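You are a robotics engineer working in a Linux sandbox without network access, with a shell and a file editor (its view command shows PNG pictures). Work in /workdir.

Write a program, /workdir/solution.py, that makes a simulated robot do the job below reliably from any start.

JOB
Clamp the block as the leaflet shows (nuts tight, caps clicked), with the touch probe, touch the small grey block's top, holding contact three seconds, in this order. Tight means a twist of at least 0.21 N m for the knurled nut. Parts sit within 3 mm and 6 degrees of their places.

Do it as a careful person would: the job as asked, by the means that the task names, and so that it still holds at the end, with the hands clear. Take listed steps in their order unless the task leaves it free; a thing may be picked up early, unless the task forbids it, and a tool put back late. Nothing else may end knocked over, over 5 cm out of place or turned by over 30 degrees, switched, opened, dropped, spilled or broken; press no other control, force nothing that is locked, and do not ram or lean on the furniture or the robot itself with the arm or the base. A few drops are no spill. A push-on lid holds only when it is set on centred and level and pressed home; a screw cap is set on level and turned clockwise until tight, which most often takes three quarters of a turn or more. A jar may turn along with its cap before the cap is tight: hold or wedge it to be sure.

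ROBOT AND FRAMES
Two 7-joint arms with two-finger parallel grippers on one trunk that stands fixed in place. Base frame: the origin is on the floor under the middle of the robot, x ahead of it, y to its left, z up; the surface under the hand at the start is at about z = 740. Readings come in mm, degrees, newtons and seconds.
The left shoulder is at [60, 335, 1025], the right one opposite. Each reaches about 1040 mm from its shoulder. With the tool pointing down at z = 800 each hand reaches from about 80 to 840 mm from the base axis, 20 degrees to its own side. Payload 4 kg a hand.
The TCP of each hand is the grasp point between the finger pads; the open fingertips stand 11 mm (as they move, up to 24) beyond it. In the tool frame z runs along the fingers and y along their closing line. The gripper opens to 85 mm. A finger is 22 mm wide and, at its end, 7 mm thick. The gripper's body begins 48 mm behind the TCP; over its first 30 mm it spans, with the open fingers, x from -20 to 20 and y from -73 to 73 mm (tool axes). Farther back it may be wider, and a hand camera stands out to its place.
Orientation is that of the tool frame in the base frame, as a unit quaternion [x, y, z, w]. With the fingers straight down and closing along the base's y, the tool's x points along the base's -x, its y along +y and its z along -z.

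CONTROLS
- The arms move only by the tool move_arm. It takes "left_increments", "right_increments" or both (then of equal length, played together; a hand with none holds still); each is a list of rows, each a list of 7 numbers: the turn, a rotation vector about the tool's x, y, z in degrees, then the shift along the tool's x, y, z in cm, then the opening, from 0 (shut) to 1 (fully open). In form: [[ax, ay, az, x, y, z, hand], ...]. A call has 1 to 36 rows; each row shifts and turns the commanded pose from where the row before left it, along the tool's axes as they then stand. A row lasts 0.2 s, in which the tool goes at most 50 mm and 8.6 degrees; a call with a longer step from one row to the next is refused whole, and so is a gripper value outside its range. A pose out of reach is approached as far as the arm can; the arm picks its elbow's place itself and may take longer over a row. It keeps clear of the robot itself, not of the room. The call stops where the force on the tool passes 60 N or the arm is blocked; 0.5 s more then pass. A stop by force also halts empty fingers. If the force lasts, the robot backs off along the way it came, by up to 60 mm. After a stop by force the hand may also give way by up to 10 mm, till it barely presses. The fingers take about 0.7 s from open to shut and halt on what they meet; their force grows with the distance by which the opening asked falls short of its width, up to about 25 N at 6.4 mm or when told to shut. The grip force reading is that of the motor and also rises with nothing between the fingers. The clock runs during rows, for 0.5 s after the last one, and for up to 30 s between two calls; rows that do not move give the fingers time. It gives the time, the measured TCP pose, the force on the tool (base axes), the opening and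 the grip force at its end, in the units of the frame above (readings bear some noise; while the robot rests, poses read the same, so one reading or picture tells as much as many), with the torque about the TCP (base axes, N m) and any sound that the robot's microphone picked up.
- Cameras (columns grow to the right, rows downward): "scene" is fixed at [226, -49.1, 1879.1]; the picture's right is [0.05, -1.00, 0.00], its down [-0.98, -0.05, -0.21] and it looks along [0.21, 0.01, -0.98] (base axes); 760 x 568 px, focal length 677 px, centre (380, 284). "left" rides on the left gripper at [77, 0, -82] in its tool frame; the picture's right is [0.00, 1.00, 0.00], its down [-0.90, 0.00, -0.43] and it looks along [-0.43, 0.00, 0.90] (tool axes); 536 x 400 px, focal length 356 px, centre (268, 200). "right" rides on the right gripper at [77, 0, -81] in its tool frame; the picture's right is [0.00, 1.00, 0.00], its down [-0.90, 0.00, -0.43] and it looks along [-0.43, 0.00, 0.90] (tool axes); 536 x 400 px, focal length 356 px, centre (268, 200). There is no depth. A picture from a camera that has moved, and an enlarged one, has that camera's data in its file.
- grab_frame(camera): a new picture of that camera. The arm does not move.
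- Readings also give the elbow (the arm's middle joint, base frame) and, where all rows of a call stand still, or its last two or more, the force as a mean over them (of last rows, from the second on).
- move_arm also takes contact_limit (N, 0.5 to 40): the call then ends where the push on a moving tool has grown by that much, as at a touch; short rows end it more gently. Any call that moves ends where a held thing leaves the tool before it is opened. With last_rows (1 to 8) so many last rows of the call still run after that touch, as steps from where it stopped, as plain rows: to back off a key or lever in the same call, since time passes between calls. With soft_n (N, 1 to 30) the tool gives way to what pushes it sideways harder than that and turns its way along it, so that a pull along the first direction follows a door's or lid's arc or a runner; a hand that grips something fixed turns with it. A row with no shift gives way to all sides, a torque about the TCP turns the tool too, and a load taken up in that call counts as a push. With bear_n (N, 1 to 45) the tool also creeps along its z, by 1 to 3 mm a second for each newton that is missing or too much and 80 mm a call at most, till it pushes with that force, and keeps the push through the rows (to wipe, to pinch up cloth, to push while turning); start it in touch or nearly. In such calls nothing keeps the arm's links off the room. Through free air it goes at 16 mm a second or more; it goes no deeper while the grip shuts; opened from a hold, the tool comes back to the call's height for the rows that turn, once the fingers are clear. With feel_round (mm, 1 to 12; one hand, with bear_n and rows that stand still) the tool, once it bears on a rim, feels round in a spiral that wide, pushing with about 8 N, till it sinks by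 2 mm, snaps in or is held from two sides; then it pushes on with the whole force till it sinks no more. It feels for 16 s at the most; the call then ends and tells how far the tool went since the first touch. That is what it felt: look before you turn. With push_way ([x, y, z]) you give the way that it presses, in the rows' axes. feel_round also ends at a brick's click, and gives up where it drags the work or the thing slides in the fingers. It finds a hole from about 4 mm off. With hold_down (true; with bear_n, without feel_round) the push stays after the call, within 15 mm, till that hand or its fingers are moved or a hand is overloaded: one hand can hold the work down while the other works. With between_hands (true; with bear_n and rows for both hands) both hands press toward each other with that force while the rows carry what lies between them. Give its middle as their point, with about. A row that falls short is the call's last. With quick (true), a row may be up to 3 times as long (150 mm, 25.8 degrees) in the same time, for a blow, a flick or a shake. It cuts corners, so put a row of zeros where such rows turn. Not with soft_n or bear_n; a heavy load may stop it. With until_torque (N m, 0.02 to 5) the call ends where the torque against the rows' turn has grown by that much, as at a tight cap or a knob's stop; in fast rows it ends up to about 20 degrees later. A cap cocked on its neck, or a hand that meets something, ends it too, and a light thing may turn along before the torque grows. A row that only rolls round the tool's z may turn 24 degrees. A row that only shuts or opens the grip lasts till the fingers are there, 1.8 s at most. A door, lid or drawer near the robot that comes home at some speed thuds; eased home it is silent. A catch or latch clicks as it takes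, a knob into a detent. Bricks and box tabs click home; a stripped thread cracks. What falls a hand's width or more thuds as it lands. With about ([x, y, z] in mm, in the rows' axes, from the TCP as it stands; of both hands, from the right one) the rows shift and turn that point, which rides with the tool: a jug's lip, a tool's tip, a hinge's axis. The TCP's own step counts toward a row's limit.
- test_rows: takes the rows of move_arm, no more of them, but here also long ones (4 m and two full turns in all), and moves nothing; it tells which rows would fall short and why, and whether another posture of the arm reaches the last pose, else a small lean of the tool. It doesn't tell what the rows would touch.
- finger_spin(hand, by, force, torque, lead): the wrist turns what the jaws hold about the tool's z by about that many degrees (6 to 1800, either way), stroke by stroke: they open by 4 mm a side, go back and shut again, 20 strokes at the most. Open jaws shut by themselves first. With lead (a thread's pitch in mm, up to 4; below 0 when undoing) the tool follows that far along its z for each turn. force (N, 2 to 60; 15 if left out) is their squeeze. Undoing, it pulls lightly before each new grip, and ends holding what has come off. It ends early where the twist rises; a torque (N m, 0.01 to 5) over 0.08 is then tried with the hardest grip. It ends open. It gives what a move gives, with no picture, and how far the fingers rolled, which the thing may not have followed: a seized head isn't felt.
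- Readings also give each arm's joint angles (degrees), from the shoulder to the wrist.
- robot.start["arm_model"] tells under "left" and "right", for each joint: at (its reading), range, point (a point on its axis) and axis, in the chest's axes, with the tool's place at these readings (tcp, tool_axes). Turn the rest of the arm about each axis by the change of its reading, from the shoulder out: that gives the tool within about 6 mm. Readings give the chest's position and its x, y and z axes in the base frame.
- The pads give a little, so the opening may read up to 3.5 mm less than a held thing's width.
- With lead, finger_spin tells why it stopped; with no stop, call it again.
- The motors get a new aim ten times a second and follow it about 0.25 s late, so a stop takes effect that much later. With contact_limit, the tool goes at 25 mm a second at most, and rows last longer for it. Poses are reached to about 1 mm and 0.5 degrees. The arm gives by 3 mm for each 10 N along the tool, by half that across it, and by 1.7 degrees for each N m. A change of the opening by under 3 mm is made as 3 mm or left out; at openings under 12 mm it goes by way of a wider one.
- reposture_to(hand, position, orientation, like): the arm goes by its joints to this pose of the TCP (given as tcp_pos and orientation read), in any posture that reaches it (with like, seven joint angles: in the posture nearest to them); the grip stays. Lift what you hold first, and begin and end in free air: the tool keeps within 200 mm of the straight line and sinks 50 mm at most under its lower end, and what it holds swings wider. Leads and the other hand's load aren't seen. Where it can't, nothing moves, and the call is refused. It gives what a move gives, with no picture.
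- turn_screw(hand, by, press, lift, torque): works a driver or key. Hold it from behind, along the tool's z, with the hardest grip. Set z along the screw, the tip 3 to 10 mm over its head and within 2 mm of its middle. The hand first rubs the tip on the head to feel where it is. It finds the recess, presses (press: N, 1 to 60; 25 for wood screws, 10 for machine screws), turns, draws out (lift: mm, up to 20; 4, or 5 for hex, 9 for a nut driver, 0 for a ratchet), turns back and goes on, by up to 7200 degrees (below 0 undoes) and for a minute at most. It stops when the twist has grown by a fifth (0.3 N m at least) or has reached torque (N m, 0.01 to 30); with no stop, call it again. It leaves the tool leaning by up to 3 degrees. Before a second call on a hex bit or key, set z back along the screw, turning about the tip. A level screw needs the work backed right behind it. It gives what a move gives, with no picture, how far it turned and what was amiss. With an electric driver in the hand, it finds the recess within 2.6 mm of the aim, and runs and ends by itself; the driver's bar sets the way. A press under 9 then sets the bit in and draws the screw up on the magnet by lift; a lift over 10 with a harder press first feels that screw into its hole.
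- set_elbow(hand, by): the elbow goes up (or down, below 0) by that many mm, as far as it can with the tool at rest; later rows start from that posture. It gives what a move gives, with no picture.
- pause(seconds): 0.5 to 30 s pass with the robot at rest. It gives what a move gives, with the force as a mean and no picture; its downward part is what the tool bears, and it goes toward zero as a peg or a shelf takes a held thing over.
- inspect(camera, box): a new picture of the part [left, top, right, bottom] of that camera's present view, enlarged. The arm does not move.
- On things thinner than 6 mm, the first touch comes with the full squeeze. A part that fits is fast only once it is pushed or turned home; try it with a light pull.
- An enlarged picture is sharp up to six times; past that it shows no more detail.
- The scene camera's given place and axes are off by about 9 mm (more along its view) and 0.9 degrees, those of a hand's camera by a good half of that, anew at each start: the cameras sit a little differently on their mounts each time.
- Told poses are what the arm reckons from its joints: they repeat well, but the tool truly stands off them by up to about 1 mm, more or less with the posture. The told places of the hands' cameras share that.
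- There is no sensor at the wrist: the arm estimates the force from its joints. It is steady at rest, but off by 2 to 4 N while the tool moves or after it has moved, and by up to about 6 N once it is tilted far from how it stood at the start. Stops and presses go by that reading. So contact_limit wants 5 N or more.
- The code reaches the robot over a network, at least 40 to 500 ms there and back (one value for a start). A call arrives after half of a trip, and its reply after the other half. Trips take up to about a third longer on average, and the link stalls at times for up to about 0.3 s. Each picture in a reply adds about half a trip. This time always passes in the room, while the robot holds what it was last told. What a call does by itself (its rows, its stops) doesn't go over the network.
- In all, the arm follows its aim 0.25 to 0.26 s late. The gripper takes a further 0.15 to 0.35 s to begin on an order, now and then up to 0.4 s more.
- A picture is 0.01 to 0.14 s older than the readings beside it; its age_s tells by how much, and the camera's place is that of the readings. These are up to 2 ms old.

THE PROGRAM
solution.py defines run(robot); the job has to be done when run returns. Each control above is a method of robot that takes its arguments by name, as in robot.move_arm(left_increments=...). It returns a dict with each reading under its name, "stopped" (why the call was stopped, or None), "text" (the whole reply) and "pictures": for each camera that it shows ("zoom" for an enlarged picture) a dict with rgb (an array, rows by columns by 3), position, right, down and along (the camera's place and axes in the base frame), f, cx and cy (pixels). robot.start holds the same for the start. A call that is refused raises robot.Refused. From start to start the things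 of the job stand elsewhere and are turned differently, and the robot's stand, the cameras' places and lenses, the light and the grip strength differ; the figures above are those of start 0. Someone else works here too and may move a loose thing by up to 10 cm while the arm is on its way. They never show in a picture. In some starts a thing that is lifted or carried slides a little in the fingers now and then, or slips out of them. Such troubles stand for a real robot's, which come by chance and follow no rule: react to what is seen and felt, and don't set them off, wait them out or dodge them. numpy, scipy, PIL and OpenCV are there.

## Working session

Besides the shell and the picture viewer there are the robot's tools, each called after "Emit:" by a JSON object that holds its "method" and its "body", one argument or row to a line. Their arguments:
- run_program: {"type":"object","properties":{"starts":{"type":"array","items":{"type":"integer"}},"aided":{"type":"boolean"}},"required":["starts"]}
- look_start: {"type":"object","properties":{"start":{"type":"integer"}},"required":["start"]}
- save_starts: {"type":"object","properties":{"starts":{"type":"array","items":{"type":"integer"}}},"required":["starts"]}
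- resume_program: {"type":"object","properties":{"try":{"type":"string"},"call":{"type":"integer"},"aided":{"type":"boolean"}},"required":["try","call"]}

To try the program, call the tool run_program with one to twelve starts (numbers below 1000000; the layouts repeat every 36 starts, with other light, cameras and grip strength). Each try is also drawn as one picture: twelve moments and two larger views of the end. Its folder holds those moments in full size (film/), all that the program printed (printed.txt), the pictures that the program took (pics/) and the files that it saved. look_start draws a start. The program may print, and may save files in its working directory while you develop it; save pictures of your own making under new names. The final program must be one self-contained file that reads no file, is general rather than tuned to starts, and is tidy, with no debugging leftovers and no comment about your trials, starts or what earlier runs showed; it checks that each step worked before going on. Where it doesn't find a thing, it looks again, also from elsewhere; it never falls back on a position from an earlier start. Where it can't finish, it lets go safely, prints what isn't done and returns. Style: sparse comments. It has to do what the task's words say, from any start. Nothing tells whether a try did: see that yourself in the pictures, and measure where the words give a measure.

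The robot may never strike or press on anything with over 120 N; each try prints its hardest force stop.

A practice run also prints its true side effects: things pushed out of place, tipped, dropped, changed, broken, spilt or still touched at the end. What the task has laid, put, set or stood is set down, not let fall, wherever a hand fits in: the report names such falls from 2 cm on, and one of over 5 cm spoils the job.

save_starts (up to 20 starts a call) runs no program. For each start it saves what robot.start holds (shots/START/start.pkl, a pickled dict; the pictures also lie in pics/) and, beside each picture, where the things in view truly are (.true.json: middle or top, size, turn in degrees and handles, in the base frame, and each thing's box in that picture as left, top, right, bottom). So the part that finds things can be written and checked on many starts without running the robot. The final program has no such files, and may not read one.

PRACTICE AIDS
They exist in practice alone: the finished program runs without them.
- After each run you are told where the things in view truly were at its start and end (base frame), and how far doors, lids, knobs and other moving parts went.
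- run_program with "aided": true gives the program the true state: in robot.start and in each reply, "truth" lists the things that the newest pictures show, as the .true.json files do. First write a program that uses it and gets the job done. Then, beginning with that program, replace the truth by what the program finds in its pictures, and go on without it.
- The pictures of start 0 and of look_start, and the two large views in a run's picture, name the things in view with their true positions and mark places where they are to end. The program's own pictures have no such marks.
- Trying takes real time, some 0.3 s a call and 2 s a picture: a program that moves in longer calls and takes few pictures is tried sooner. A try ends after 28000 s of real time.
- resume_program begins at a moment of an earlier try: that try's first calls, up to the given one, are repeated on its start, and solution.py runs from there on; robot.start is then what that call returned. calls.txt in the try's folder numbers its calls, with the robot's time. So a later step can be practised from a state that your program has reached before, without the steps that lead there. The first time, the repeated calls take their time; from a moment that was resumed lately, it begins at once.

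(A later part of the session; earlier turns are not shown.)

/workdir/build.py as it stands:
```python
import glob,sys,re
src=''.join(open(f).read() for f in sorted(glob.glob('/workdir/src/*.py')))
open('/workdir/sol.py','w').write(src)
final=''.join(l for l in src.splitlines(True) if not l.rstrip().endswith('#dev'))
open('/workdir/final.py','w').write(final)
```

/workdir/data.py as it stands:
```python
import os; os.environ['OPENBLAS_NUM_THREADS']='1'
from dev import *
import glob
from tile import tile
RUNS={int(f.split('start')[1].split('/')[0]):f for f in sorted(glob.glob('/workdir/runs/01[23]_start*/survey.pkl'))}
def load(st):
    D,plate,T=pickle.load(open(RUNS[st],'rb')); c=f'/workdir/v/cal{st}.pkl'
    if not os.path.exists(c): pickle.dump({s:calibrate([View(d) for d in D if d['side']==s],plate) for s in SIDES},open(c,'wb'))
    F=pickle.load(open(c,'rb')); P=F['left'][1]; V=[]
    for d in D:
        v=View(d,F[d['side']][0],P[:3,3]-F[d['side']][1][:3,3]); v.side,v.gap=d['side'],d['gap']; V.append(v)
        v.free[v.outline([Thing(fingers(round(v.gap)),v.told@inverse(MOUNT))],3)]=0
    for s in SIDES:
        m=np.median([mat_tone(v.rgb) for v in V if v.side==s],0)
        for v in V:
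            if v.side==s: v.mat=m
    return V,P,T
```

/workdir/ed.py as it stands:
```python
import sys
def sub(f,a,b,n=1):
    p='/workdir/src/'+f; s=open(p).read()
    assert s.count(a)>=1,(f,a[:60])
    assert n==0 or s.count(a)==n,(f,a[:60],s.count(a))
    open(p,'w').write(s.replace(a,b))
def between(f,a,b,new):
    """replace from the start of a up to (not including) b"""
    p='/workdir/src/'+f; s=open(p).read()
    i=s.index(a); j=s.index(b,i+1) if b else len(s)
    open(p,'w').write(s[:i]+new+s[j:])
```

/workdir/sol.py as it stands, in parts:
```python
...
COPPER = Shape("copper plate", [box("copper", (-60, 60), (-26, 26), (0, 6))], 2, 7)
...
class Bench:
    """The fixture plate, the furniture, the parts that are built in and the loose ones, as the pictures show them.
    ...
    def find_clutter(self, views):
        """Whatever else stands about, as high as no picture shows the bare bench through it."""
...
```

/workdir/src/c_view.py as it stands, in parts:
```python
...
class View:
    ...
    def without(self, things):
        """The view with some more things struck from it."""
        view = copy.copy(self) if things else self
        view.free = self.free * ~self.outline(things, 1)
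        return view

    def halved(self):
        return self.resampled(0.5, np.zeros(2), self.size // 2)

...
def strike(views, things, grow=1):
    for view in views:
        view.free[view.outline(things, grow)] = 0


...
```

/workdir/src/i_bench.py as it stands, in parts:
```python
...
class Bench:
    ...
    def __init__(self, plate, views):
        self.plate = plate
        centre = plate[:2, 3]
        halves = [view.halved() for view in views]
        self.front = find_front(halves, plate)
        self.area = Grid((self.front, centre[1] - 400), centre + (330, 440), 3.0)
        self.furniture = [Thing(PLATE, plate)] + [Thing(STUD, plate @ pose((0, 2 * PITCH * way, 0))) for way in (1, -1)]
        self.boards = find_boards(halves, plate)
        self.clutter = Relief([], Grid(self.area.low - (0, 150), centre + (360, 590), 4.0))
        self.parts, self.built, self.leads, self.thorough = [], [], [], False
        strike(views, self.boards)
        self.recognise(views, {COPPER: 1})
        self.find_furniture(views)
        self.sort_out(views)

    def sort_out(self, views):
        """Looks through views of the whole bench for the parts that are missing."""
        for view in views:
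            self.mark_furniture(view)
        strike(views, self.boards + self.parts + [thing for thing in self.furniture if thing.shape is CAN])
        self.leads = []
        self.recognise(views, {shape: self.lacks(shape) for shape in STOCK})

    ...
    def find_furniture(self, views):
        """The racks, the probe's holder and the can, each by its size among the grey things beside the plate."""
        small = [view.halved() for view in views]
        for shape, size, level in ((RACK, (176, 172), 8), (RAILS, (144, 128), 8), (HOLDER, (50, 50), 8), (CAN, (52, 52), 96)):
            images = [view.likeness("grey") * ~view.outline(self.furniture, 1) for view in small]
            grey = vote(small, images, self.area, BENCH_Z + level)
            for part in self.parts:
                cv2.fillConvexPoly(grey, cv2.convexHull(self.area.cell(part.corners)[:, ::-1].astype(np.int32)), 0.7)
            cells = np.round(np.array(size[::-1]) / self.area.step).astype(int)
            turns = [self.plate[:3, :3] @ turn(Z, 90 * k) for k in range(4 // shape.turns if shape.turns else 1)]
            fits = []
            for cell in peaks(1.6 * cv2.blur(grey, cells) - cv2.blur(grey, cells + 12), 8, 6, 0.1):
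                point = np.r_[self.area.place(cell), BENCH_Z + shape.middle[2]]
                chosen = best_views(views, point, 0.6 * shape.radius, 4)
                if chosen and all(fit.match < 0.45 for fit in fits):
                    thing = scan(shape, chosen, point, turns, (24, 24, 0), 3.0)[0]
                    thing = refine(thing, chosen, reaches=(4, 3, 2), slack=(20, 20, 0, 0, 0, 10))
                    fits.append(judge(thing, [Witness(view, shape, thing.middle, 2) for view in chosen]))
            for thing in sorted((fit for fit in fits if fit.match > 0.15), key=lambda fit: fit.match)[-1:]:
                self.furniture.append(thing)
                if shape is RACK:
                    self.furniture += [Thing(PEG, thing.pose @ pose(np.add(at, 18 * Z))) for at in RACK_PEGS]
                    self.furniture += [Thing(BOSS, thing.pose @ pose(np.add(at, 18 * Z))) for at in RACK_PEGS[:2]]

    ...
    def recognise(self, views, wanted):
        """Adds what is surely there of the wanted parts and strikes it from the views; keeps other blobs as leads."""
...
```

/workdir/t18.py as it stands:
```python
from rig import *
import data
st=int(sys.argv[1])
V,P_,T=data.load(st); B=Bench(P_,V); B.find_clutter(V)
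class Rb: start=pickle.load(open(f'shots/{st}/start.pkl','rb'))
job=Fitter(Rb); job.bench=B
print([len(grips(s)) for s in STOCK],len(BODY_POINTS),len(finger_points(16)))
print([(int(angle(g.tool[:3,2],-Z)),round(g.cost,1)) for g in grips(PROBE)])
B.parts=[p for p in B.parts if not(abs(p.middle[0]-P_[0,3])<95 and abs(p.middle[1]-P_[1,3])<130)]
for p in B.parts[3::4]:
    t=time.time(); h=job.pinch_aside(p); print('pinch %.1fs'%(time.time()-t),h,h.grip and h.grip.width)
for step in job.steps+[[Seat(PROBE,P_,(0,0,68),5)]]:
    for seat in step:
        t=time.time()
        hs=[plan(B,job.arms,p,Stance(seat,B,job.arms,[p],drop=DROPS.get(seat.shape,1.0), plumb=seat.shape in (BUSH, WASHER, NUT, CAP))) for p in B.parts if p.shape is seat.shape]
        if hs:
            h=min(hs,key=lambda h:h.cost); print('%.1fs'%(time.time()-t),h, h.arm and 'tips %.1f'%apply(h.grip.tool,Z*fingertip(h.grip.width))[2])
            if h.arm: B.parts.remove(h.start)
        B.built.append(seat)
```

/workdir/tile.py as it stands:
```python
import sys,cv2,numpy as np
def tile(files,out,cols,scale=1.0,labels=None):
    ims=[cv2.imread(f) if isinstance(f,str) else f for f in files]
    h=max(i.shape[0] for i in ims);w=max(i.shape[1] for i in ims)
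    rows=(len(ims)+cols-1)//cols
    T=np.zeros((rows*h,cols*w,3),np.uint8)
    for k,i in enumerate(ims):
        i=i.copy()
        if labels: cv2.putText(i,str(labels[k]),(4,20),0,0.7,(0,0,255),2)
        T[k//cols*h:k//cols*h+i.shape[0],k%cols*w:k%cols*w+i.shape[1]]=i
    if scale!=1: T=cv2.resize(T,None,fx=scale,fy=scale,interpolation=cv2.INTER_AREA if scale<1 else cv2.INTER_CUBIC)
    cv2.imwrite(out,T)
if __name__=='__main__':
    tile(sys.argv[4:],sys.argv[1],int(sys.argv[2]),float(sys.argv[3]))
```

```bash
cd /workdir && timeout 570 python3 t14.py 2>&1 | sed -E 's/furn.*boards/boards/' | cut -c1-260
```

```text
0: boards 3 (17.6s, 0.0s)  [block t3 lead 0 0.92] [cap t0 lead 0 0.93] lack block1 cap1
11: boards 3 (18.2s, 0.0s)  [pin t90 lead 1 0.65] [block t0 lead 0 1.03] [nut t39 lead 0 0.77] lack block1 nut1 pin1
12: boards 3 (28.0s, 0.0s)  [block t7 lead 0 0.73] [post t72 lead 0 0.73] lack block1 post1 nut1
13: boards 3 (16.7s, 0.0s)  [pin t90 lead 0 0.67] [block t0 lead 0 0.85] lack block1 pin1
14: boards 3 (18.6s, 0.0s)  [block t10 lead 0 0.78] [clamp t0 lead 0 0.63] [nut t0 lead 0 1.19] [cap t0 lead 0 0.87] lack block1 clamp1 cap1 nut1
15: boards 3 (24.4s, 0.0s)  [pin t90 lead 1 0.65] [block t0 lead 0 1.04] [post t180 lead 0 0.95] lack block1 post1 cap1 pin1
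18: boards 3 (22.4s, 0.0s)  [pin t90 lead 0 0.67] [pin t45 lead 1 0.61] [block t19 lead 0 0.77] lack block1 cap1 pin2
4: boards 3 (26.5s, 0.0s)  [pin t90 lead 2 0.66] [block t0 lead 0 0.76] [clamp t0 lead 0 0.52] [nut t0 lead 0 1.41] [cap t0 lead 0 1.09] lack block1 clamp1 cap2 nut1 pin1
6: boards 3 (18.2s, 0.0s)  [pin t90 lead 0 0.66] [block t0 lead 0 0.97] [post t180 lead 0 0.95] lack block1 post1 pin1
7: boards 3 (18.6s, 0.0s)  [pin t90 lead 2 0.59] [pin t0 lead 0 0.60] [block t0 lead 0 0.86] [clamp t0 lead 0 0.60] [cap t0 lead 1 1.01] lack block1 clamp1 cap2 pin2
8: boards 3 (16.7s, 0.0s)  [block t0 lead 0 0.80] [post t55 lead 0 1.01] [cap t0 lead 0 1.10] lack block1 post1 cap1
9: boards 3 (17.6s, 0.0s)  [block t5 lead 0 0.91] [bush t90 lead 2 0.90] [cap t0 lead 0 1.05] lack block1 bush1 cap2
19: boards 3 (28.9s, 0.0s)  [block t16 lead 0 0.84] [post t180 lead 0 0.86] [cap t90 lead 0 1.05] [nut t90 lead 0 0.68] lack block1 post1 cap2 nut1
21: boards 3 (24.1s, 0.0s)  [pin t45 lead 4 0.64] [pin t0 lead 5 0.62] [block t7 lead 0 0.81] [nut t0 lead 1 1.41] lack block1 cap1 nut2 pin2
22: boards 3 (30.0s, 0.0s)  [block t14 lead 0 0.77] [nut t33 lead 0 1.17] [cap t0 lead 0 1.09] lack block1 cap1 nut1
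25: boards 3 (31.4s, 0.0s)  [pin t0 lead 2 0.63] [plate t0 lead 0 0.75] [block t13 lead 0 0.56] [post t71 lead 0 0.81] [nut t0 lead 0 1.25] [cap t89 lead 0 0.86] lack plate1 block1 post1 cap1 nut1 pin1
28: boards 3 (23.0s, 0.0s)  [pin t90 lead 0 0.66]
    BAD copper chill plate [585.0, -238.0, 755.0] tilt 0: err [ -2.  -4. -12.] tilt 0 m0.57 [block t2 lead 0 0.87] [cap t0 lead 0 1.02] lack block1 cap1 pin1
29: boards 3 (22.2s, 0.0s)  [block t15 lead 0 0.72] [clamp t0 lead 0 0.87] lack block1 clamp1
31: boards 3 (23.9s, 0.0s)  [pin t51 lead 1 0.62] [block t0 lead 0 0.84] [post t72 lead 0 0.72] [cap t0 lead 1 1.08] lack block1 post1 cap2 pin1
32: boards 3 (23.9s, 0.0s)  [pin t0 lead 3 0.58] [pin t0 lead 2 0.59] [block t0 lead 0 0.94] [nut t124 lead 1 0.77] [cap t0 lead 1 1.05] lack block1 cap2 nut1 pin2
34: boards 3 (26.7s, 0.0s)  [pin t90 lead 2 0.66] [pin t0 lead 3 0.62] [block t14 lead 0 1.03] [post t0 lead 0 1.12] [clamp t0 lead 0 0.59] [cap t0 lead 1 0.74] lack block1 clamp1 post1 cap2 nut1 pin2
```

```bash
cd /workdir && python3 - <<'EOF'
from ed import *
sub('c_view.py','''        view = copy.copy(self) if things else self
''','''        view = copy.copy(self)
''')
sub('i_bench.py','''        strike(views, self.boards)
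        self.recognise(views, {COPPER: 1})
        self.find_furniture(views)
        self.sort_out(views)
''','''        self.find_furniture([view.without(self.boards) for view in views])
        self.sort_out(views)
''')
sub('i_bench.py','''        small = [view.halved() for view in views]
        for shape, size, level in''','''        self.recognise(views, {COPPER: 1})
        covers, self.parts = self.parts, []
        small = [view.halved() for view in views]
        for shape, size, level in''')
sub('i_bench.py','''            for part in self.parts:
                cv2.fillConvexPoly(grey,''','''            for part in covers:
                cv2.fillConvexPoly(grey,''')
sub('i_bench.py','''        """The racks, the probe's holder and the can, each by its size among the grey things beside the plate."""''',
'''        """The racks, the probe's holder and the can, each by its size among the grey things beside the plate.

        The copper plate, which hides much of its rack, counts as grey.
        """''')
EOF
python3 build.py; timeout 570 python3 t14.py 28 25 2>&1 | cut -c1-360; python3 t18.py 0 | cut -c1-220
```

```text
28: furn [('parts', [-3, 240], 0.67), ('rail ', [-18, -218], 0.58), ('probe', [-45, -320], 0.66), ('can', [-10, 390], 0.41)] boards 3 (29.0s, 0.0s)  [pin t90 lead 0 0.66]
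    BAD copper chill plate [585.0, -238.0, 755.0] tilt 0: err [-1. -5. -0.] tilt 0 m0.60 [block t2 lead 0 0.87] [cap t0 lead 0 1.02] lack block1 cap1 pin1
25: furn [('parts', [-3, 240], 0.59), ('rail ', [37, -218], 0.19), ('probe', [-45, -320], 0.65), ('can', [-10, 391], 0.48)] boards 3 (37.3s, 0.0s)  [pin t0 lead 2 0.63] [plate t0 lead 0 0.75] [block t13 lead 0 0.56] [post t71 lead 0 0.81] [nut t0 lead 0 1.25] [cap t89 lead 0 0.86] lack plate1 block1 post1 cap1 nut1 pin1
[7, 84, 108, 514, 480, 464, 466, 466, 466, 456] 1833 612
[(135, np.float64(0.8)), (135, 0.0), (119, np.float64(0.2)), (119, np.float64(0.2)), (119, 0.0), (119, 0.0), (119, 0.0), (119, 0.0), (105, np.float64(0.5)), (105, np.float64(0.5)), (105, 0.0), (105, 0.0), (105, 0.0), (10
pinch 0.5s 26.3 right grip 20 c15.0 <clamp [295.1, -300.7, 746.0] t0 h-176 m0.81> (c0.6 yaw0 tilt19 open38 rise0.0) -> <clamp [379.6, -40.2, 745.9] t0 h-176 m1.00> (c0.6 yaw29 tilt19 open38 rise0.0) 27
pinch 0.4s 18.5 left grip 0 c6.3 <post [636.0, 314.0, 753.4] t0 h-110 m0.69> (c2.1 yaw39 tilt0 open26 rise0.0) -> <post [379.6, -40.2, 753.4] t0 h-110 m1.00> (c0.0 yaw-50 tilt0 open30 rise0.0) 19
pinch 0.5s 17.5 left grip 0 c5.3 <pin [439.3, 6.3, 760.5] t0 h12 m0.67> (c2.1 yaw0 tilt0 open23 rise0.0) -> <pin [384.6, -40.2, 760.5] t0 h12 m1.00> (c0.0 yaw-59 tilt0 open27 rise0.0) 16
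0.5s 10.0 left grip 0 c0.0 <pin [687.7, 126.2, 760.5] t0 h-126 m0.61> (c0.0 yaw-15 tilt0 open27 rise0.0) -> <pin [579.5, 14.7, 764.0] t0 h0 m1.00> (c0.0 yaw-30 tilt0 open27 rise0.0) tips 20.0
0.4s 10.3 right grip 0 c0.2 <pin [439.3, 6.3, 760.5] t0 h12 m0.67> (c0.0 yaw45 tilt0 open27 rise0.0) -> <pin [579.6, -55.3, 764.0] t0 h0 m1.00> (c0.0 yaw29 tilt0 open27 rise0.0) tips 22.0
0.2s 10.8 left grip 14 c0.0 <pin [336.2, 302.6, 760.5] t0 h22 m0.56> (c0.4 yaw0 tilt15 open27 rise0.0) -> <pin [509.5, 14.6, 764.0] t0 h0 m1.00> (c0.4 yaw-75 tilt14 open27 rise0.0) tips 20.2
0.4s 13.6 left grip 0 c0.6 <bush [416.2, 283.7, 745.8] t0 h-123 m0.82> (c0.9 yaw-14 tilt0 open29 rise0.0) -> <bush [544.5, 49.7, 764.2] t0 h0 m1.00> (c2.0 yaw-30 tilt0 open25 rise0.0) tips 3.1
0.1s 12.3 right grip 0 c0.0 <plate [484.4, -238.1, 755.0] t0 h89 m0.95> (c1.2 yaw89 tilt0 open63 rise0.0) -> <plate [544.6, -20.3, 761.5] t0 h90 m1.00> (c1.1 yaw90 tilt0 open63 rise0.0) tips 1.0
0.9s 11.3 left grip 0 c0.8 <post [636.0, 314.0, 753.4] t0 h-110 m0.69> (c0.5 yaw45 tilt0 open30 rise0.0) -> <post [544.5, 84.7, 756.9] t0 h0 m1.00> (c0.1 yaw-59 tilt0 open30 rise0.0) tips 18.5
0.4s 12.5 left grip 0 c0.7 <post [393.8, 365.7, 753.4] t0 h-42 m0.77> (c0.9 yaw0 tilt0 open30 rise0.0) -> <post [544.7, -125.3, 756.9] t0 h0 m1.00> (c0.9 yaw-75 tilt0 open30 rise0.0) tips 18.2
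0.2s 10.8 left grip 0 c0.0 <clamp [334.8, -107.3, 746.0] t0 h-46 m0.86> (c0.6 yaw-46 tilt0 open33 rise0.0) -> <clamp [544.5, 56.7, 776.4] t0 h-89 m1.00> (c0.2 yaw-89 tilt0 open33 rise0.0) tips 2.0
0.1s 13.3 right grip 14 c1.5 <clamp [295.1, -300.7, 746.0] t0 h-176 m0.81> (c0.8 yaw3 tilt14 open33 rise0.0) -> <clamp [544.7, -97.3, 776.4] t0 h90 m1.00> (c1.0 yaw-89 tilt14 open33 rise0.0) tips 4.4
1.1s 15.4 left grip 0 c0.3 <washer [563.1, 196.9, 767.1] t0 h-94 m0.78> (c2.0 yaw-14 tilt0 open30 rise0.0) -> <washer [544.5, 49.7, 784.3] t0 h0 m1.00> (c3.1 yaw-45 tilt0 open34 rise3.0) tips -2.2
0.6s 15.6 left grip 0 c0.3 <washer [563.2, 150.8, 767.1] t0 h-82 m0.72> (c2.0 yaw-14 tilt0 open30 rise0.0) -> <washer [544.7, -90.3, 784.3] t0 h0 m1.00> (c3.3 yaw-45 tilt0 open34 rise3.0) tips -2.2
0.3s 10.0 left grip 0 c0.0 <nut [374.4, 42.6, 748.1] t0 h-157 m0.80> (c0.0 yaw-45 tilt0 open42 rise0.0) -> <nut [544.5, 49.7, 794.3] t0 h0 m1.00> (c0.0 yaw-30 tilt0 open42 rise0.0) tips 5.8
0.1s 10.0 right grip 0 c0.0 <nut [688.8, -63.2, 748.1] t0 h-48 m0.78> (c0.0 yaw29 tilt0 open42 rise0.0) -> <nut [544.7, -90.3, 794.3] t0 h0 m1.00> (c0.0 yaw29 tilt0 open42 rise0.0) tips 5.8
0.2s 18.0 right grip 59 c0.0 <probe [733.0, -342.5, 756.2] t87 h107 m0.52> (c1.9 yaw-72 tilt27 open37 rise0.0) -> <probe [544.6, -20.3, 887.7] t0 h0 m1.00> (c6.0 yaw119 tilt59 open37 rise0.0) tips 50.0
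```

```bash
cd /workdir && for d in runs/013_* runs/015_* runs/016_*; do f=$(ls $d/pics/*.png | head -1); l=$(ls $d/pics/*.png | tail -1); echo $d $(stat -c %y $f | cut -c12-19) $(stat -c %y $l | cut -c12-19) $(stat -c %y $d/log.txt 2>/dev/null | cut -c12-19) $(grep -E '^[0-9]+ [0-9]+/' $d/log.txt 2>/dev/null | head -1 | cut -d' ' -f1-2) $(grep -E '^[0-9]+ [0-9]+/' $d/log.txt 2>/dev/null| tail -1 | cut -d' ' -f1-2); done; free -m; cat > t27.py <<'EOF'
from data import *
import resource
print(resource.getrusage(0).ru_maxrss/1024)
V,P,T=load(4); print(resource.getrusage(0).ru_maxrss/1024); B=Bench(P,V); B.find_clutter(V); print(resource.getrusage(0).ru_maxrss/1024)
EOF
python3 t27.py; df -h /workdir | tail -1
```

```text
runs/013_start19 00:00:00 00:00:00 21:02:59
runs/013_start21 00:00:00 00:00:00 21:03:34
runs/013_start22 00:00:00 00:00:00 21:03:07
runs/013_start25 00:00:00 00:00:00 21:03:35
runs/013_start28 00:00:00 00:00:00 21:03:03
runs/013_start29 00:00:00 00:00:00 21:03:11
runs/013_start31 00:00:00 00:00:00 21:04:06
runs/013_start32 00:00:00 00:00:00 21:03:45
runs/013_start34 00:00:00 00:00:00 21:03:29
runs/015_start0 00:00:00 00:00:00 22:43:49 49 78/77/9 809 1146/1584/108
runs/015_start1 00:00:00 00:00:00 22:56:19 49 78/81/7 741 1484/2375/106
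runs/015_start2 00:00:00 00:00:00 22:50:07 49 78/78/7 597 1244/2001/84
runs/015_start3 00:00:00 00:00:00 22:50:39 49 76/72/6 622 1269/2034/96
runs/015_start5 00:00:00 00:00:00 22:49:35 49 80/85/10 597 1274/1927/96
runs/015_start6 00:00:00 00:00:00 23:04:12 49 99/95/9 782 1904/2846/131
runs/016_start13 00:00:00 00:00:00 00:20:15 49 88/155/5 606 1421/3032/65
runs/016_start2 00:00:00 00:00:00 00:17:38 49 77/143/5 644 1311/2875/62
runs/016_start7 00:00:00 00:00:00 00:14:34 49 73/133/5 607 1233/2689/70
runs/016_start9 00:00:00 00:00:00 00:22:04 49 87/156/5 954 1666/3133/105
               total        used        free      shared  buff/cache   available
Mem:            3984         316        3345          13         549        3667
Swap:              0           0           0
93.08203125
134.7421875
339.9375
/dev/vda        252G  4.9G   77G   6% /
```

Emit:
{"method": "run_program", "body": {
  "starts": [40,42,44,47,50,54,55,61,67,68]
}}

```text
start 40: the program ran to its end; ended at 1599 s after 658 calls; force stops 0; side effects: none; picture: runs/017_start40/film.png
truly, at the start (base frame, mm): locating pin middle [418.0, 240.0, 748.0], turned 93.0 degrees; locating pin middle [598.0, 470.0, 760.0], turned 38.0 degrees; locating pin middle [424.0, 290.0, 760.0], turned -167.0 degrees; locating pin middle [375.0, 361.0, 760.0], turned 170.0 degrees; copper chill plate middle [510.0, -91.0, 755.0], turned -90.0 degrees; small grey block middle [652.0, -140.0, 783.0], turned -164.0 degrees; heel post middle [588.0, -24.0, 757.0], turned 10.0 degrees; brass bush middle [423.0, 417.0, 746.0], turned 163.0 degrees; small strap clamp middle [309.0, 38.0, 746.0], turned 128.0 degrees; thick washer middle [564.0, 301.0, 767.0], turned 90.0 degrees; heel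 post middle [405.0, 112.0, 753.0], turned 137.0 degrees; brass bush middle [512.0, 214.0, 764.0], turned -122.0 degrees; small strap clamp middle [643.0, -147.0, 746.0], turned -94.0 degrees; thick washer middle [564.0, 347.0, 767.0], turned 90.0 degrees; knurled nut middle [534.0, 404.0, 766.0], turned 134.0 degrees; spatter cap middle [641.0, 297.0, 748.0], turned 125.0 degrees
truly, at the end (base frame, mm): locating pin middle [510.0, 95.0, 763.0], turned 117.0 degrees; locating pin middle [580.0, 165.0, 763.0], turned 21.0 degrees; locating pin middle [510.0, 165.0, 763.0], turned 171.0 degrees; locating pin middle [580.0, 95.0, 763.0], turned 155.0 degrees; copper chill plate middle [545.0, 131.0, 761.0], turned -90.0 degrees; small grey block middle [545.0, 131.0, 795.0], turned -90.0 degrees; brass bush middle [545.0, 60.0, 764.0], turned 118.0 degrees; small strap clamp middle [545.0, 207.0, 776.0], turned 89.0 degrees; thick washer middle [545.0, 60.0, 784.0], turned 45.0 degrees; heel post middle [545.0, 236.0, 756.0], turned 92.0 degrees; brass bush middle [545.0, 201.0, 764.0], turned -122.0 degrees; small strap clamp middle [546.0, 53.0, 776.0], turned -91.0 degrees; thick washer middle [544.0, 200.0, 784.0], turned 89.0 degrees; knurled nut middle [545.0, 60.0, 794.0], turned 36.0 degrees; spatter cap middle [641.0, 297.0, 748.0], turned 125.0 degrees; knurled nut middle [545.0, 200.0, 794.0], turned 51.0 degrees

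start 42: the program ran to its end; ended at 1736 s after 849 calls; force stops 0; side effects: none; picture: runs/017_start42/film.png
truly, at the start (base frame, mm): locating pin middle [362.0, 249.0, 760.0], turned -28.0 degrees; locating pin middle [405.0, 207.0, 748.0], turned -116.0 degrees; locating pin middle [473.0, 480.0, 760.0], turned 62.0 degrees; locating pin middle [469.0, 417.0, 760.0], turned -1.0 degrees; copper chill plate middle [524.0, -138.0, 755.0], turned -92.0 degrees; small grey block middle [724.0, -190.0, 771.0], turned 161.0 degrees; heel post middle [686.0, 57.0, 753.0], turned -136.0 degrees; brass bush middle [563.0, 157.0, 764.0], turned -174.0 degrees; small strap clamp middle [668.0, -279.0, 746.0], turned 36.0 degrees; thick washer middle [564.0, 251.0, 767.0], turned 90.0 degrees; heel post middle [320.0, 119.0, 753.0], turned -58.0 degrees; brass bush middle [427.0, 409.0, 746.0], turned -157.0 degrees; small strap clamp middle [359.0, -36.0, 746.0], turned 28.0 degrees; thick washer middle [564.0, 297.0, 767.0], turned 90.0 degrees; knurled nut middle [413.0, 458.0, 748.0], turned 98.0 degrees; spatter cap middle [558.0, 104.0, 766.0], turned 111.0 degrees
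truly, at the end (base frame, mm): locating pin middle [510.0, 115.0, 763.0], turned 3.0 degrees; locating pin middle [421.0, -77.0, 748.0], turned 175.0 degrees; locating pin middle [580.0, 45.0, 763.0], turned 14.0 degrees; locating pin middle [580.0, 115.0, 763.0], turned -45.0 degrees; copper chill plate middle [524.0, -138.0, 755.0], turned -92.0 degrees; small grey block middle [724.0, -190.0, 771.0], turned 161.0 degrees; heel post middle [686.0, 57.0, 753.0], turned -136.0 degrees; brass bush middle [563.0, 157.0, 764.0], turned -174.0 degrees; small strap clamp middle [668.0, -279.0, 746.0], turned 36.0 degrees; thick washer middle [564.0, 251.0, 767.0], turned 90.0 degrees; heel post middle [320.0, 119.0, 753.0], turned -58.0 degrees; brass bush middle [427.0, 409.0, 746.0], turned -157.0 degrees; small strap clamp middle [359.0, -36.0, 746.0], turned 28.0 degrees; thick washer middle [564.0, 297.0, 767.0], turned 90.0 degrees; knurled nut middle [413.0, 458.0, 748.0], turned 98.0 degrees; spatter cap middle [330.0, 30.0, 748.0], turned 97.0 degrees

start 44: the program ran to its end; ended at 1367 s after 604 calls; force stops 0; side effects: none; picture: runs/017_start44/film.png
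truly, at the start (base frame, mm): locating pin middle [786.0, 286.0, 760.0], turned 150.0 degrees; locating pin middle [535.0, -98.0, 760.0], turned -97.0 degrees; locating pin middle [748.0, 146.0, 760.0], turned -64.0 degrees; locating pin middle [367.0, 263.0, 760.0], turned -115.0 degrees; copper chill plate middle [595.0, -239.0, 755.0], turned -90.0 degrees; small grey block middle [728.0, -206.0, 771.0], turned 92.0 degrees; heel post middle [806.0, -20.0, 753.0], turned -128.0 degrees; brass bush middle [583.0, 338.0, 746.0], turned 149.0 degrees; small strap clamp middle [775.0, -166.0, 746.0], turned 82.0 degrees; thick washer middle [664.0, 151.0, 767.0], turned 90.0 degrees; heel post middle [586.0, 121.0, 751.0], turned 90.0 degrees; brass bush middle [625.0, 135.0, 764.0], turned 135.0 degrees; small strap clamp middle [390.0, -46.0, 746.0], turned 17.0 degrees; thick washer middle [664.0, 197.0, 767.0], turned 90.0 degrees; knurled nut middle [717.0, 40.0, 766.0], turned 4.0 degrees; spatter cap middle [501.0, 56.0, 748.0], turned 168.0 degrees
truly, at the end (base frame, mm): locating pin middle [680.0, 15.0, 763.0], turned 120.0 degrees; locating pin middle [680.0, -54.0, 763.0], turned -139.0 degrees; small grey block middle [645.0, -20.0, 795.0], turned 90.0 degrees; small strap clamp middle [645.0, 57.0, 776.0], turned 90.0 degrees; knurled nut middle [645.0, 50.0, 794.0], turned -99.0 degrees; spatter cap middle [645.0, 50.0, 815.0], turned 168.0 degrees; touch probe middle [421.0, 122.0, 756.0], turned 91.0 degrees; yellow hose middle [512.0, -459.0, 744.0]; orange hose middle [512.0, -503.0, 744.0]; white hose middle [512.0, -415.0, 744.0]; black hose middle [512.0, -547.0, 744.0]; yellow hose plug middle [364.0, -459.0, 747.0], turned 90.0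 degrees; orange hose plug middle [364.0, -503.0, 747.0], turned 90.0 degrees; white hose plug middle [364.0, -415.0, 747.0], turned 90.0 degrees; black hose plug middle [364.0, -547.0, 747.0], turned 90.0 degrees; powder hopper middle [635.0, 370.0, 788.0], turned -90.0 degrees

start 47: the program ran to its end; ended at 1789 s after 877 calls; force stops 0; side effects: none; picture: runs/017_start47/film.png
truly, at the start (base frame, mm): locating pin middle [415.0, 350.0, 748.0], turned 93.0 degrees; locating pin middle [672.0, 405.0, 760.0], turned -133.0 degrees; locating pin middle [690.0, 254.0, 760.0], turned 38.0 degrees; locating pin middle [301.0, 273.0, 760.0], turned 16.0 degrees; copper chill plate middle [509.0, -190.0, 755.0], turned -85.0 degrees; small grey block middle [720.0, -319.0, 771.0], turned -21.0 degrees; heel post middle [682.0, 295.0, 753.0], turned 96.0 degrees; brass bush middle [648.0, 194.0, 746.0], turned 46.0 degrees; small strap clamp middle [424.0, -10.0, 746.0], turned 85.0 degrees; thick washer middle [564.0, 201.0, 767.0], turned 90.0 degrees; heel post middle [439.0, 185.0, 753.0], turned -137.0 degrees; brass bush middle [571.0, 314.0, 764.0], turned 121.0 degrees; small strap clamp middle [648.0, -176.0, 746.0], turned 106.0 degrees; thick washer middle [564.0, 247.0, 767.0], turned 90.0 degrees; knurled nut middle [648.0, 73.0, 751.0], turned -52.0 degrees; spatter cap middle [492.0, 24.0, 766.0], turned 116.0 degrees
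truly, at the end (base frame, mm): locating pin middle [510.0, 65.0, 763.0], turned -43.0 degrees; touch probe middle [339.0, -21.0, 753.0], turned -137.0 degrees; powder hopper middle [535.0, 420.0, 788.0], turned -90.0 degrees; black hose middle [412.0, -497.0, 744.0]; orange hose middle [412.0, -453.0, 744.0]; black hose plug middle [560.0, -497.0, 747.0], turned 90.0 degrees; orange hose plug middle [560.0, -453.0, 747.0], turned 90.0 degrees; yellow hose middle [412.0, -409.0, 744.0]; chamber cover middle [535.0, 555.0, 752.0], turned -90.0 degrees; yellow hose plug middle [560.0, -409.0, 747.0], turned 90.0 degrees; white hose middle [412.0, -365.0, 744.0]; white hose plug middle [560.0, -365.0, 747.0], turned 90.0 degrees; metering disc middle [670.0, 480.0, 748.0], turned 90.0 degrees; black hose plug middle [264.0, -497.0, 747.0], turned 90.0 degrees; orange hose plug middle [264.0, -453.0, 747.0], turned 90.0 degrees; chamber ring middle [670.0, 595.0, 753.0], turned 90.0 degrees

start 50: the program ran to its end; ended at 1416 s after 619 calls; force stops 0; side effects: none; picture: runs/017_start50/film.png
truly, at the start (base frame, mm): locating pin middle [294.0, 210.0, 760.0], turned 4.0 degrees; locating pin middle [382.0, 217.0, 760.0], turned -144.0 degrees; locating pin middle [644.0, 239.0, 760.0], turned -16.0 degrees; locating pin middle [647.0, 86.0, 760.0], turned -152.0 degrees; copper chill plate middle [485.0, -138.0, 755.0], turned -90.0 degrees; small grey block middle [762.0, -255.0, 782.0], turned 115.0 degrees; heel post middle [648.0, 339.0, 753.0], turned 120.0 degrees; brass bush middle [412.0, 74.0, 746.0], turned 9.0 degrees; small strap clamp middle [368.0, -196.0, 746.0], turned -92.0 degrees; thick washer middle [564.0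, 251.0, 767.0], turned 90.0 degrees; heel post middle [395.0, 33.0, 753.0], turned 93.0 degrees; brass bush middle [450.0, 225.0, 746.0], turned -150.0 degrees; small strap clamp middle [772.0, -237.0, 746.0], turned 165.0 degrees; thick washer middle [564.0, 297.0, 767.0], turned 90.0 degrees; knurled nut middle [498.0, 337.0, 766.0], turned 158.0 degrees; spatter cap middle [646.0, 417.0, 748.0], turned 77.0 degrees
truly, at the end (base frame, mm): locating pin middle [510.0, 115.0, 763.0], turned 49.0 degrees; locating pin middle [510.0, 45.0, 763.0], turned -159.0 degrees; copper chill plate middle [545.0, 81.0, 761.0], turned -90.0 degrees; small grey block middle [545.0, 80.0, 795.0], turned -90.0 degrees; small strap clamp middle [544.0, 157.0, 776.0], turned 89.0 degrees; small strap clamp middle [546.0, 4.0, 776.0], turned -90.0 degrees; thick washer middle [545.0, 150.0, 784.0], turned 89.0 degrees; knurled nut middle [545.0, 150.0, 794.0], turned 92.0 degrees; spatter cap middle [545.0, 150.0, 815.0], turned 31.0 degrees; knurled nut middle [545.0, 10.0, 794.0], turned 169.0 degrees; touch probe middle [346.0, -66.0, 753.0], turned -143.0 degrees; powder hopper middle [535.0, 470.0, 788.0], turned -90.0 degrees; black hose middle [412.0, -447.0, 744.0]; black hose plug middle [560.0, -447.0, 747.0], turned 90.0 degrees; orange hose middle [412.0, -403.0, 744.0]; orange hose plug middle [560.0, -403.0, 747.0], turned 90.0 degrees

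start 54: the program ran to its end; ended at 1643 s after 649 calls; force stops 0; side effects: none; picture: runs/017_start54/film.png
truly, at the start (base frame, mm): locating pin middle [468.0, 154.0, 748.0], turned 92.0 degrees; locating pin middle [498.0, 462.0, 760.0], turned 47.0 degrees; locating pin middle [372.0, 166.0, 760.0], turned 142.0 degrees; locating pin middle [679.0, 222.0, 757.0], turned 36.0 degrees; copper chill plate middle [535.0, -138.0, 755.0], turned -90.0 degrees; small grey block middle [666.0, -113.0, 778.0], turned -69.0 degrees; heel post middle [704.0, 65.0, 753.0], turned -22.0 degrees; brass bush middle [558.0, 367.0, 764.0], turned -129.0 degrees; small strap clamp middle [463.0, -20.0, 746.0], turned -139.0 degrees; thick washer middle [614.0, 251.0, 767.0], turned 90.0 degrees; heel post middle [737.0, 172.0, 753.0], turned -10.0 degrees; brass bush middle [662.0, 296.0, 764.0], turned 139.0 degrees; small strap clamp middle [796.0, -112.0, 746.0], turned 170.0 degrees; thick washer middle [614.0, 297.0, 767.0], turned 90.0 degrees; knurled nut middle [585.0, 102.0, 766.0], turned 76.0 degrees; spatter cap middle [725.0, 397.0, 748.0], turned -137.0 degrees
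truly, at the end (base frame, mm): locating pin middle [560.0, 45.0, 763.0], turned 168.0 degrees; locating pin middle [630.0, 115.0, 763.0], turned 17.0 degrees; locating pin middle [630.0, 45.0, 763.0], turned 127.0 degrees; locating pin middle [560.0, 115.0, 763.0], turned 46.0 degrees; copper chill plate middle [595.0, 79.0, 761.0], turned -90.0 degrees; small grey block middle [596.0, 80.0, 795.0], turned -89.0 degrees; heel post middle [595.0, -25.0, 756.0], turned -98.0 degrees; small strap clamp middle [595.0, 157.0, 776.0], turned 90.0 degrees; heel post middle [595.0, 185.0, 756.0], turned -54.0 degrees; small strap clamp middle [595.0, 3.0, 776.0], turned -92.0 degrees; thick washer middle [595.0, 150.0, 784.0], turned 89.0 degrees; knurled nut middle [595.0, 150.0, 794.0], turned 61.0 degrees; spatter cap middle [595.0, 10.0, 815.0], turned -169.0 degrees; knurled nut middle [595.0, 10.0, 794.0], turned 70.0 degrees; spatter cap middle [595.0, 150.0, 815.0], turned -26.0 degrees; touch probe middle [653.0, -267.0, 753.0], turned 23.0 degrees

start 55: the program ran to its end; ended at 1045 s after 504 calls; force stops 0; side effects: none; picture: runs/017_start55/film.png
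truly, at the start (base frame, mm): locating pin middle [687.0, 117.0, 760.0], turned 29.0 degrees; locating pin middle [402.0, -52.0, 760.0], turned 63.0 degrees; locating pin middle [443.0, 286.0, 760.0], turned 43.0 degrees; locating pin middle [435.0, 332.0, 760.0], turned 138.0 degrees; copper chill plate middle [535.0, -238.0, 755.0], turned -90.0 degrees; small grey block middle [647.0, -243.0, 781.0], turned -172.0 degrees; heel post middle [450.0, -129.0, 753.0], turned 22.0 degrees; brass bush middle [426.0, -5.0, 746.0], turned -12.0 degrees; small strap clamp middle [776.0, -203.0, 746.0], turned 63.0 degrees; thick washer middle [614.0, 151.0, 767.0], turned 90.0 degrees; heel post middle [713.0, 184.0, 753.0], turned -45.0 degrees; brass bush middle [540.0, 17.0, 764.0], turned -160.0 degrees; small strap clamp middle [858.0, -274.0, 746.0], turned -107.0 degrees; thick washer middle [614.0, 197.0, 767.0], turned 90.0 degrees; knurled nut middle [476.0, 154.0, 748.0], turned 84.0 degrees; spatter cap middle [628.0, 114.0, 748.0], turned 174.0 degrees
truly, at the end (base frame, mm): locating pin middle [630.0, -55.0, 763.0], turned -2.0 degrees; locating pin middle [630.0, 15.0, 763.0], turned 78.0 degrees; locating pin middle [560.0, 15.0, 763.0], turned -2.0 degrees; locating pin middle [560.0, -55.0, 763.0], turned 94.0 degrees; copper chill plate middle [595.0, -20.0, 761.0], turned -90.0 degrees; small grey block middle [595.0, -19.0, 795.0], turned -90.0 degrees; brass bush middle [595.0, 50.0, 764.0], turned 6.0 degrees; small strap clamp middle [594.0, 58.0, 776.0], turned 89.0 degrees; thick washer middle [595.0, -90.0, 784.0], turned 61.0 degrees; heel post middle [595.0, 85.0, 756.0], turned -91.0 degrees; brass bush middle [595.0, -90.0, 764.0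], turned 176.0 degrees; small strap clamp middle [595.0, -97.0, 776.0], turned -90.0 degrees; thick washer middle [594.0, 50.0, 784.0], turned 65.0 degrees; knurled nut middle [595.0, 50.0, 794.0], turned 15.0 degrees; spatter cap middle [628.0, 114.0, 748.0], turned 174.0 degrees; knurled nut middle [619.0, 316.0, 754.0], turned -167.0 degrees

start 61: the program ran to its end; ended at 2681 s after 1118 calls; force stops 0; side effects: none; picture: runs/017_start61/film.png
truly, at the start (base frame, mm): locating pin middle [727.0, 385.0, 760.0], turned 161.0 degrees; locating pin middle [442.0, 14.0, 760.0], turned 120.0 degrees; locating pin middle [644.0, 141.0, 760.0], turned -166.0 degrees; locating pin middle [672.0, 254.0, 760.0], turned -46.0 degrees; copper chill plate middle [485.0, -138.0, 755.0], turned -90.0 degrees; small grey block middle [620.0, -180.0, 777.0], turned -147.0 degrees; heel post middle [516.0, -59.0, 748.0], turned -61.0 degrees; brass bush middle [510.0, 279.0, 764.0], turned -145.0 degrees; small strap clamp middle [654.0, -7.0, 746.0], turned -96.0 degrees; thick washer middle [564.0, 251.0, 767.0], turned 90.0 degrees; heel post middle [439.0, 157.0, 753.0], turned -40.0 degrees; brass bush middle [561.0, 157.0, 764.0], turned -65.0 degrees; small strap clamp middle [301.0, -215.0, 746.0], turned 84.0 degrees; thick washer middle [564.0, 297.0, 767.0], turned 90.0 degrees; knurled nut middle [543.0, 368.0, 766.0], turned 88.0 degrees; spatter cap middle [442.0, 308.0, 748.0], turned -87.0 degrees
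truly, at the end (base frame, mm): copper chill plate middle [545.0, 81.0, 761.0], turned -90.0 degrees; small grey block middle [546.0, 81.0, 795.0], turned -90.0 degrees; small strap clamp middle [375.0, 21.0, 746.0], turned 45.0 degrees; thick washer middle [564.0, 251.0, 767.0], turned 90.0 degrees; heel post middle [545.0, 186.0, 756.0], turned -70.0 degrees; small strap clamp middle [546.0, 158.0, 776.0], turned 90.0 degrees; thick washer middle [564.0, 297.0, 767.0], turned 90.0 degrees; knurled nut middle [543.0, 368.0, 766.0], turned 88.0 degrees; spatter cap middle [442.0, 308.0, 748.0], turned -87.0 degrees; knurled nut middle [374.0, 348.0, 748.0], turned -33.0 degrees; spatter cap middle [381.0, -70.0, 748.0], turned 120.0 degrees; touch probe middle [350.0, 130.0, 753.0], turned 135.0 degrees; powder hopper middle [535.0, 470.0, 788.0], turned -90.0 degrees; black hose middle [412.0, -447.0, 744.0]; black hose plug middle [560.0, -447.0, 747.0], turned 90.0 degrees; orange hose middle [412.0, -403.0, 744.0]

start 67: the program ran to its end; ended at 1207 s after 536 calls; force stops 0; side effects: none; picture: runs/017_start67/film.png
truly, at the start (base frame, mm): locating pin middle [532.0, -13.0, 756.0], turned 174.0 degrees; locating pin middle [408.0, 304.0, 760.0], turned 126.0 degrees; locating pin middle [560.0, 60.0, 763.0], turned -15.0 degrees; locating pin middle [396.0, 266.0, 760.0], turned -38.0 degrees; copper chill plate middle [535.0, -88.0, 755.0], turned -90.0 degrees; small grey block middle [723.0, -186.0, 771.0], turned 179.0 degrees; heel post middle [461.0, 281.0, 753.0], turned 173.0 degrees; brass bush middle [463.0, 518.0, 746.0], turned 25.0 degrees; small strap clamp middle [414.0, 55.0, 746.0], turned -161.0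 degrees; thick washer middle [614.0, 301.0, 767.0], turned 90.0 degrees; heel post middle [705.0, 268.0, 748.0], turned 99.0 degrees; brass bush middle [706.0, 404.0, 746.0], turned -17.0 degrees; small strap clamp middle [710.0, -94.0, 746.0], turned -80.0 degrees; thick washer middle [614.0, 347.0, 767.0], turned 90.0 degrees; knurled nut middle [715.0, 311.0, 748.0], turned -33.0 degrees; spatter cap middle [628.0, 385.0, 766.0], turned 172.0 degrees
truly, at the end (base frame, mm): locating pin middle [560.0, 95.0, 763.0], turned -148.0 degrees; locating pin middle [630.0, 95.0, 763.0], turned 81.0 degrees; locating pin middle [630.0, 165.0, 763.0], turned 0.0 degrees; locating pin middle [560.0, 165.0, 763.0], turned -8.0 degrees; copper chill plate middle [596.0, 129.0, 761.0], turned -90.0 degrees; small grey block middle [595.0, 130.0, 795.0], turned -90.0 degrees; heel post middle [595.0, 235.0, 756.0], turned 113.0 degrees; small strap clamp middle [596.0, 207.0, 776.0], turned 89.0 degrees; thick washer middle [595.0, 60.0, 784.0], turned 45.0 degrees; heel post middle [595.0, 25.0, 756.0], turned 71.0 degrees; small strap clamp middle [595.0, 54.0, 776.0], turned -91.0 degrees; thick washer middle [595.0, 200.0, 784.0], turned 89.0 degrees; knurled nut middle [595.0, 60.0, 794.0], turned -135.0 degrees; spatter cap middle [595.0, 60.0, 815.0], turned 157.0 degrees; knurled nut middle [595.0, 200.0, 794.0], turned -112.0 degrees; spatter cap middle [595.0, 200.0, 815.0], turned 40.0 degrees

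start 68: the program ran to its end; ended at 1211 s after 561 calls; force stops 0; side effects: none; picture: runs/017_start68/film.png
truly, at the start (base frame, mm): locating pin middle [538.0, 170.0, 760.0], turned 102.0 degrees; locating pin middle [665.0, -40.0, 763.0], turned -159.0 degrees; locating pin middle [470.0, 22.0, 760.0], turned -88.0 degrees; locating pin middle [690.0, 363.0, 760.0], turned -62.0 degrees; copper chill plate middle [535.0, -188.0, 755.0], turned -90.0 degrees; small grey block middle [718.0, -116.0, 771.0], turned -90.0 degrees; heel post middle [696.0, 155.0, 753.0], turned 39.0 degrees; brass bush middle [434.0, 33.0, 746.0], turned -156.0 degrees; small strap clamp middle [718.0, -229.0, 746.0], turned 143.0 degrees; thick washer middle [614.0, 201.0, 767.0], turned 90.0 degrees; heel post middle [721.0, 223.0, 753.0], turned 149.0 degrees; brass bush middle [482.0, 263.0, 746.0], turned 87.0 degrees; small strap clamp middle [397.0, -224.0, 746.0], turned 127.0 degrees; thick washer middle [614.0, 247.0, 767.0], turned 90.0 degrees; knurled nut middle [561.0, 173.0, 756.0], turned 33.0 degrees; spatter cap middle [427.0, 306.0, 748.0], turned 13.0 degrees
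truly, at the end (base frame, mm): locating pin middle [560.0, -5.0, 763.0], turned 57.0 degrees; locating pin middle [560.0, 66.0, 763.0], turned -146.0 degrees; locating pin middle [630.0, 65.0, 763.0], turned -88.0 degrees; locating pin middle [630.0, -5.0, 763.0], turned -122.0 degrees; copper chill plate middle [595.0, 31.0, 761.0], turned -90.0 degrees; small grey block middle [595.0, 30.0, 795.0], turned -90.0 degrees; small strap clamp middle [595.0, 107.0, 776.0], turned 90.0 degrees; small strap clamp middle [596.0, -46.0, 776.0], turned -91.0 degrees; thick washer middle [595.0, -40.0, 784.0], turned 61.0 degrees; knurled nut middle [595.0, -40.0, 794.0], turned 52.0 degrees; spatter cap middle [595.0, -40.0, 815.0], turned -20.0 degrees; spatter cap middle [595.0, 100.0, 815.0], turned -54.0 degrees; touch probe middle [439.0, -67.0, 753.0], turned 161.0 degrees; powder hopper middle [585.0, 420.0, 788.0], turned -90.0 degrees; black hose middle [462.0, -497.0, 744.0]; orange hose middle [462.0, -453.0, 744.0]
```

```bash
cd /workdir; sort -k2 -n v/mem.txt | tail -2; sort -k3 -n v/mem.txt | tail -1; for s in 40 42 44 47 50 54 55 61 67 68; do echo "== $s $(grep -E '^[0-9]+ [0-9]+/' runs/017_start$s/log.txt | tail -1 | cut -d' ' -f1-2)"; grep -E 'MISHAP|Not done|Error|While' runs/017_start$s/log.txt | sed -E 's/^([0-9]+) ([0-9]+)\/[0-9]+\/[0-9]+/\1/' | cut -c1-150 | uniq -f1 -c; done
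```

```text
01:19:43 3230 4.06
01:25:44 3234 2.91
01:17:02 3154 4.82
== 40 657 1594/2488/408
      1 106 MISHAP locating pin: slipped out of the hand  
      9 609 MISHAP spatter cap: no grip fits  
      1 Not done: 1 x spatter cap, the touch with the probe (spatter cap: no grip fits)
== 42 848 1730/3426/1059
      1 196 MISHAP locating pin: the fingers did not close on it  
      1 269 MISHAP locating pin: slipped out of the hand  
      1 356 MISHAP locating pin: the fingers did not close on it  
      6 496 MISHAP locating pin: not found  
      1 Not done: 1 x locating pin, 2 x brass bush, 1 x copper plate, 1 x grey block, 2 x heel post, 2 x strap clamp, 2 x washer, 2 x knurled nut, 2 x spatter
== 44 603 1363/2038/95
== 47 876 1784/2685/278
      1 91 MISHAP spatter cap: slipped out of the hand  
      1 364 MISHAP locating pin: slipped out of the hand  
      1 758 MISHAP touch probe: slipped out of the hand  
== 50 618 1411/2153/161
      1 278 MISHAP heel post: slipped out of the hand  
== 54 648 1637/3411/794
      2 327 MISHAP grey block: not where it was  
== 55 503 1035/1793/170
      9 455 MISHAP knurled nut: no grip fits  
      1 Not done: 1 x knurled nut, 2 x spatter cap, the touch with the probe (knurled nut: no grip fits)
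== 61 1117 2657/4058/1129
      1 87 MISHAP spatter cap: the fingers did not close on it  
      1 148 MISHAP locating pin: slipped out of the hand  
      1 345 MISHAP copper plate: does not go in  
      2 482 MISHAP strap clamp: slipped out of the hand  
      1 Not done: 1 x strap clamp, 2 x washer, 2 x knurled nut, 2 x spatter cap, the touch with the probe (strap clamp: slipped out of the hand)
== 67 535 1203/1896/99
== 68 560 1208/1865/103
```

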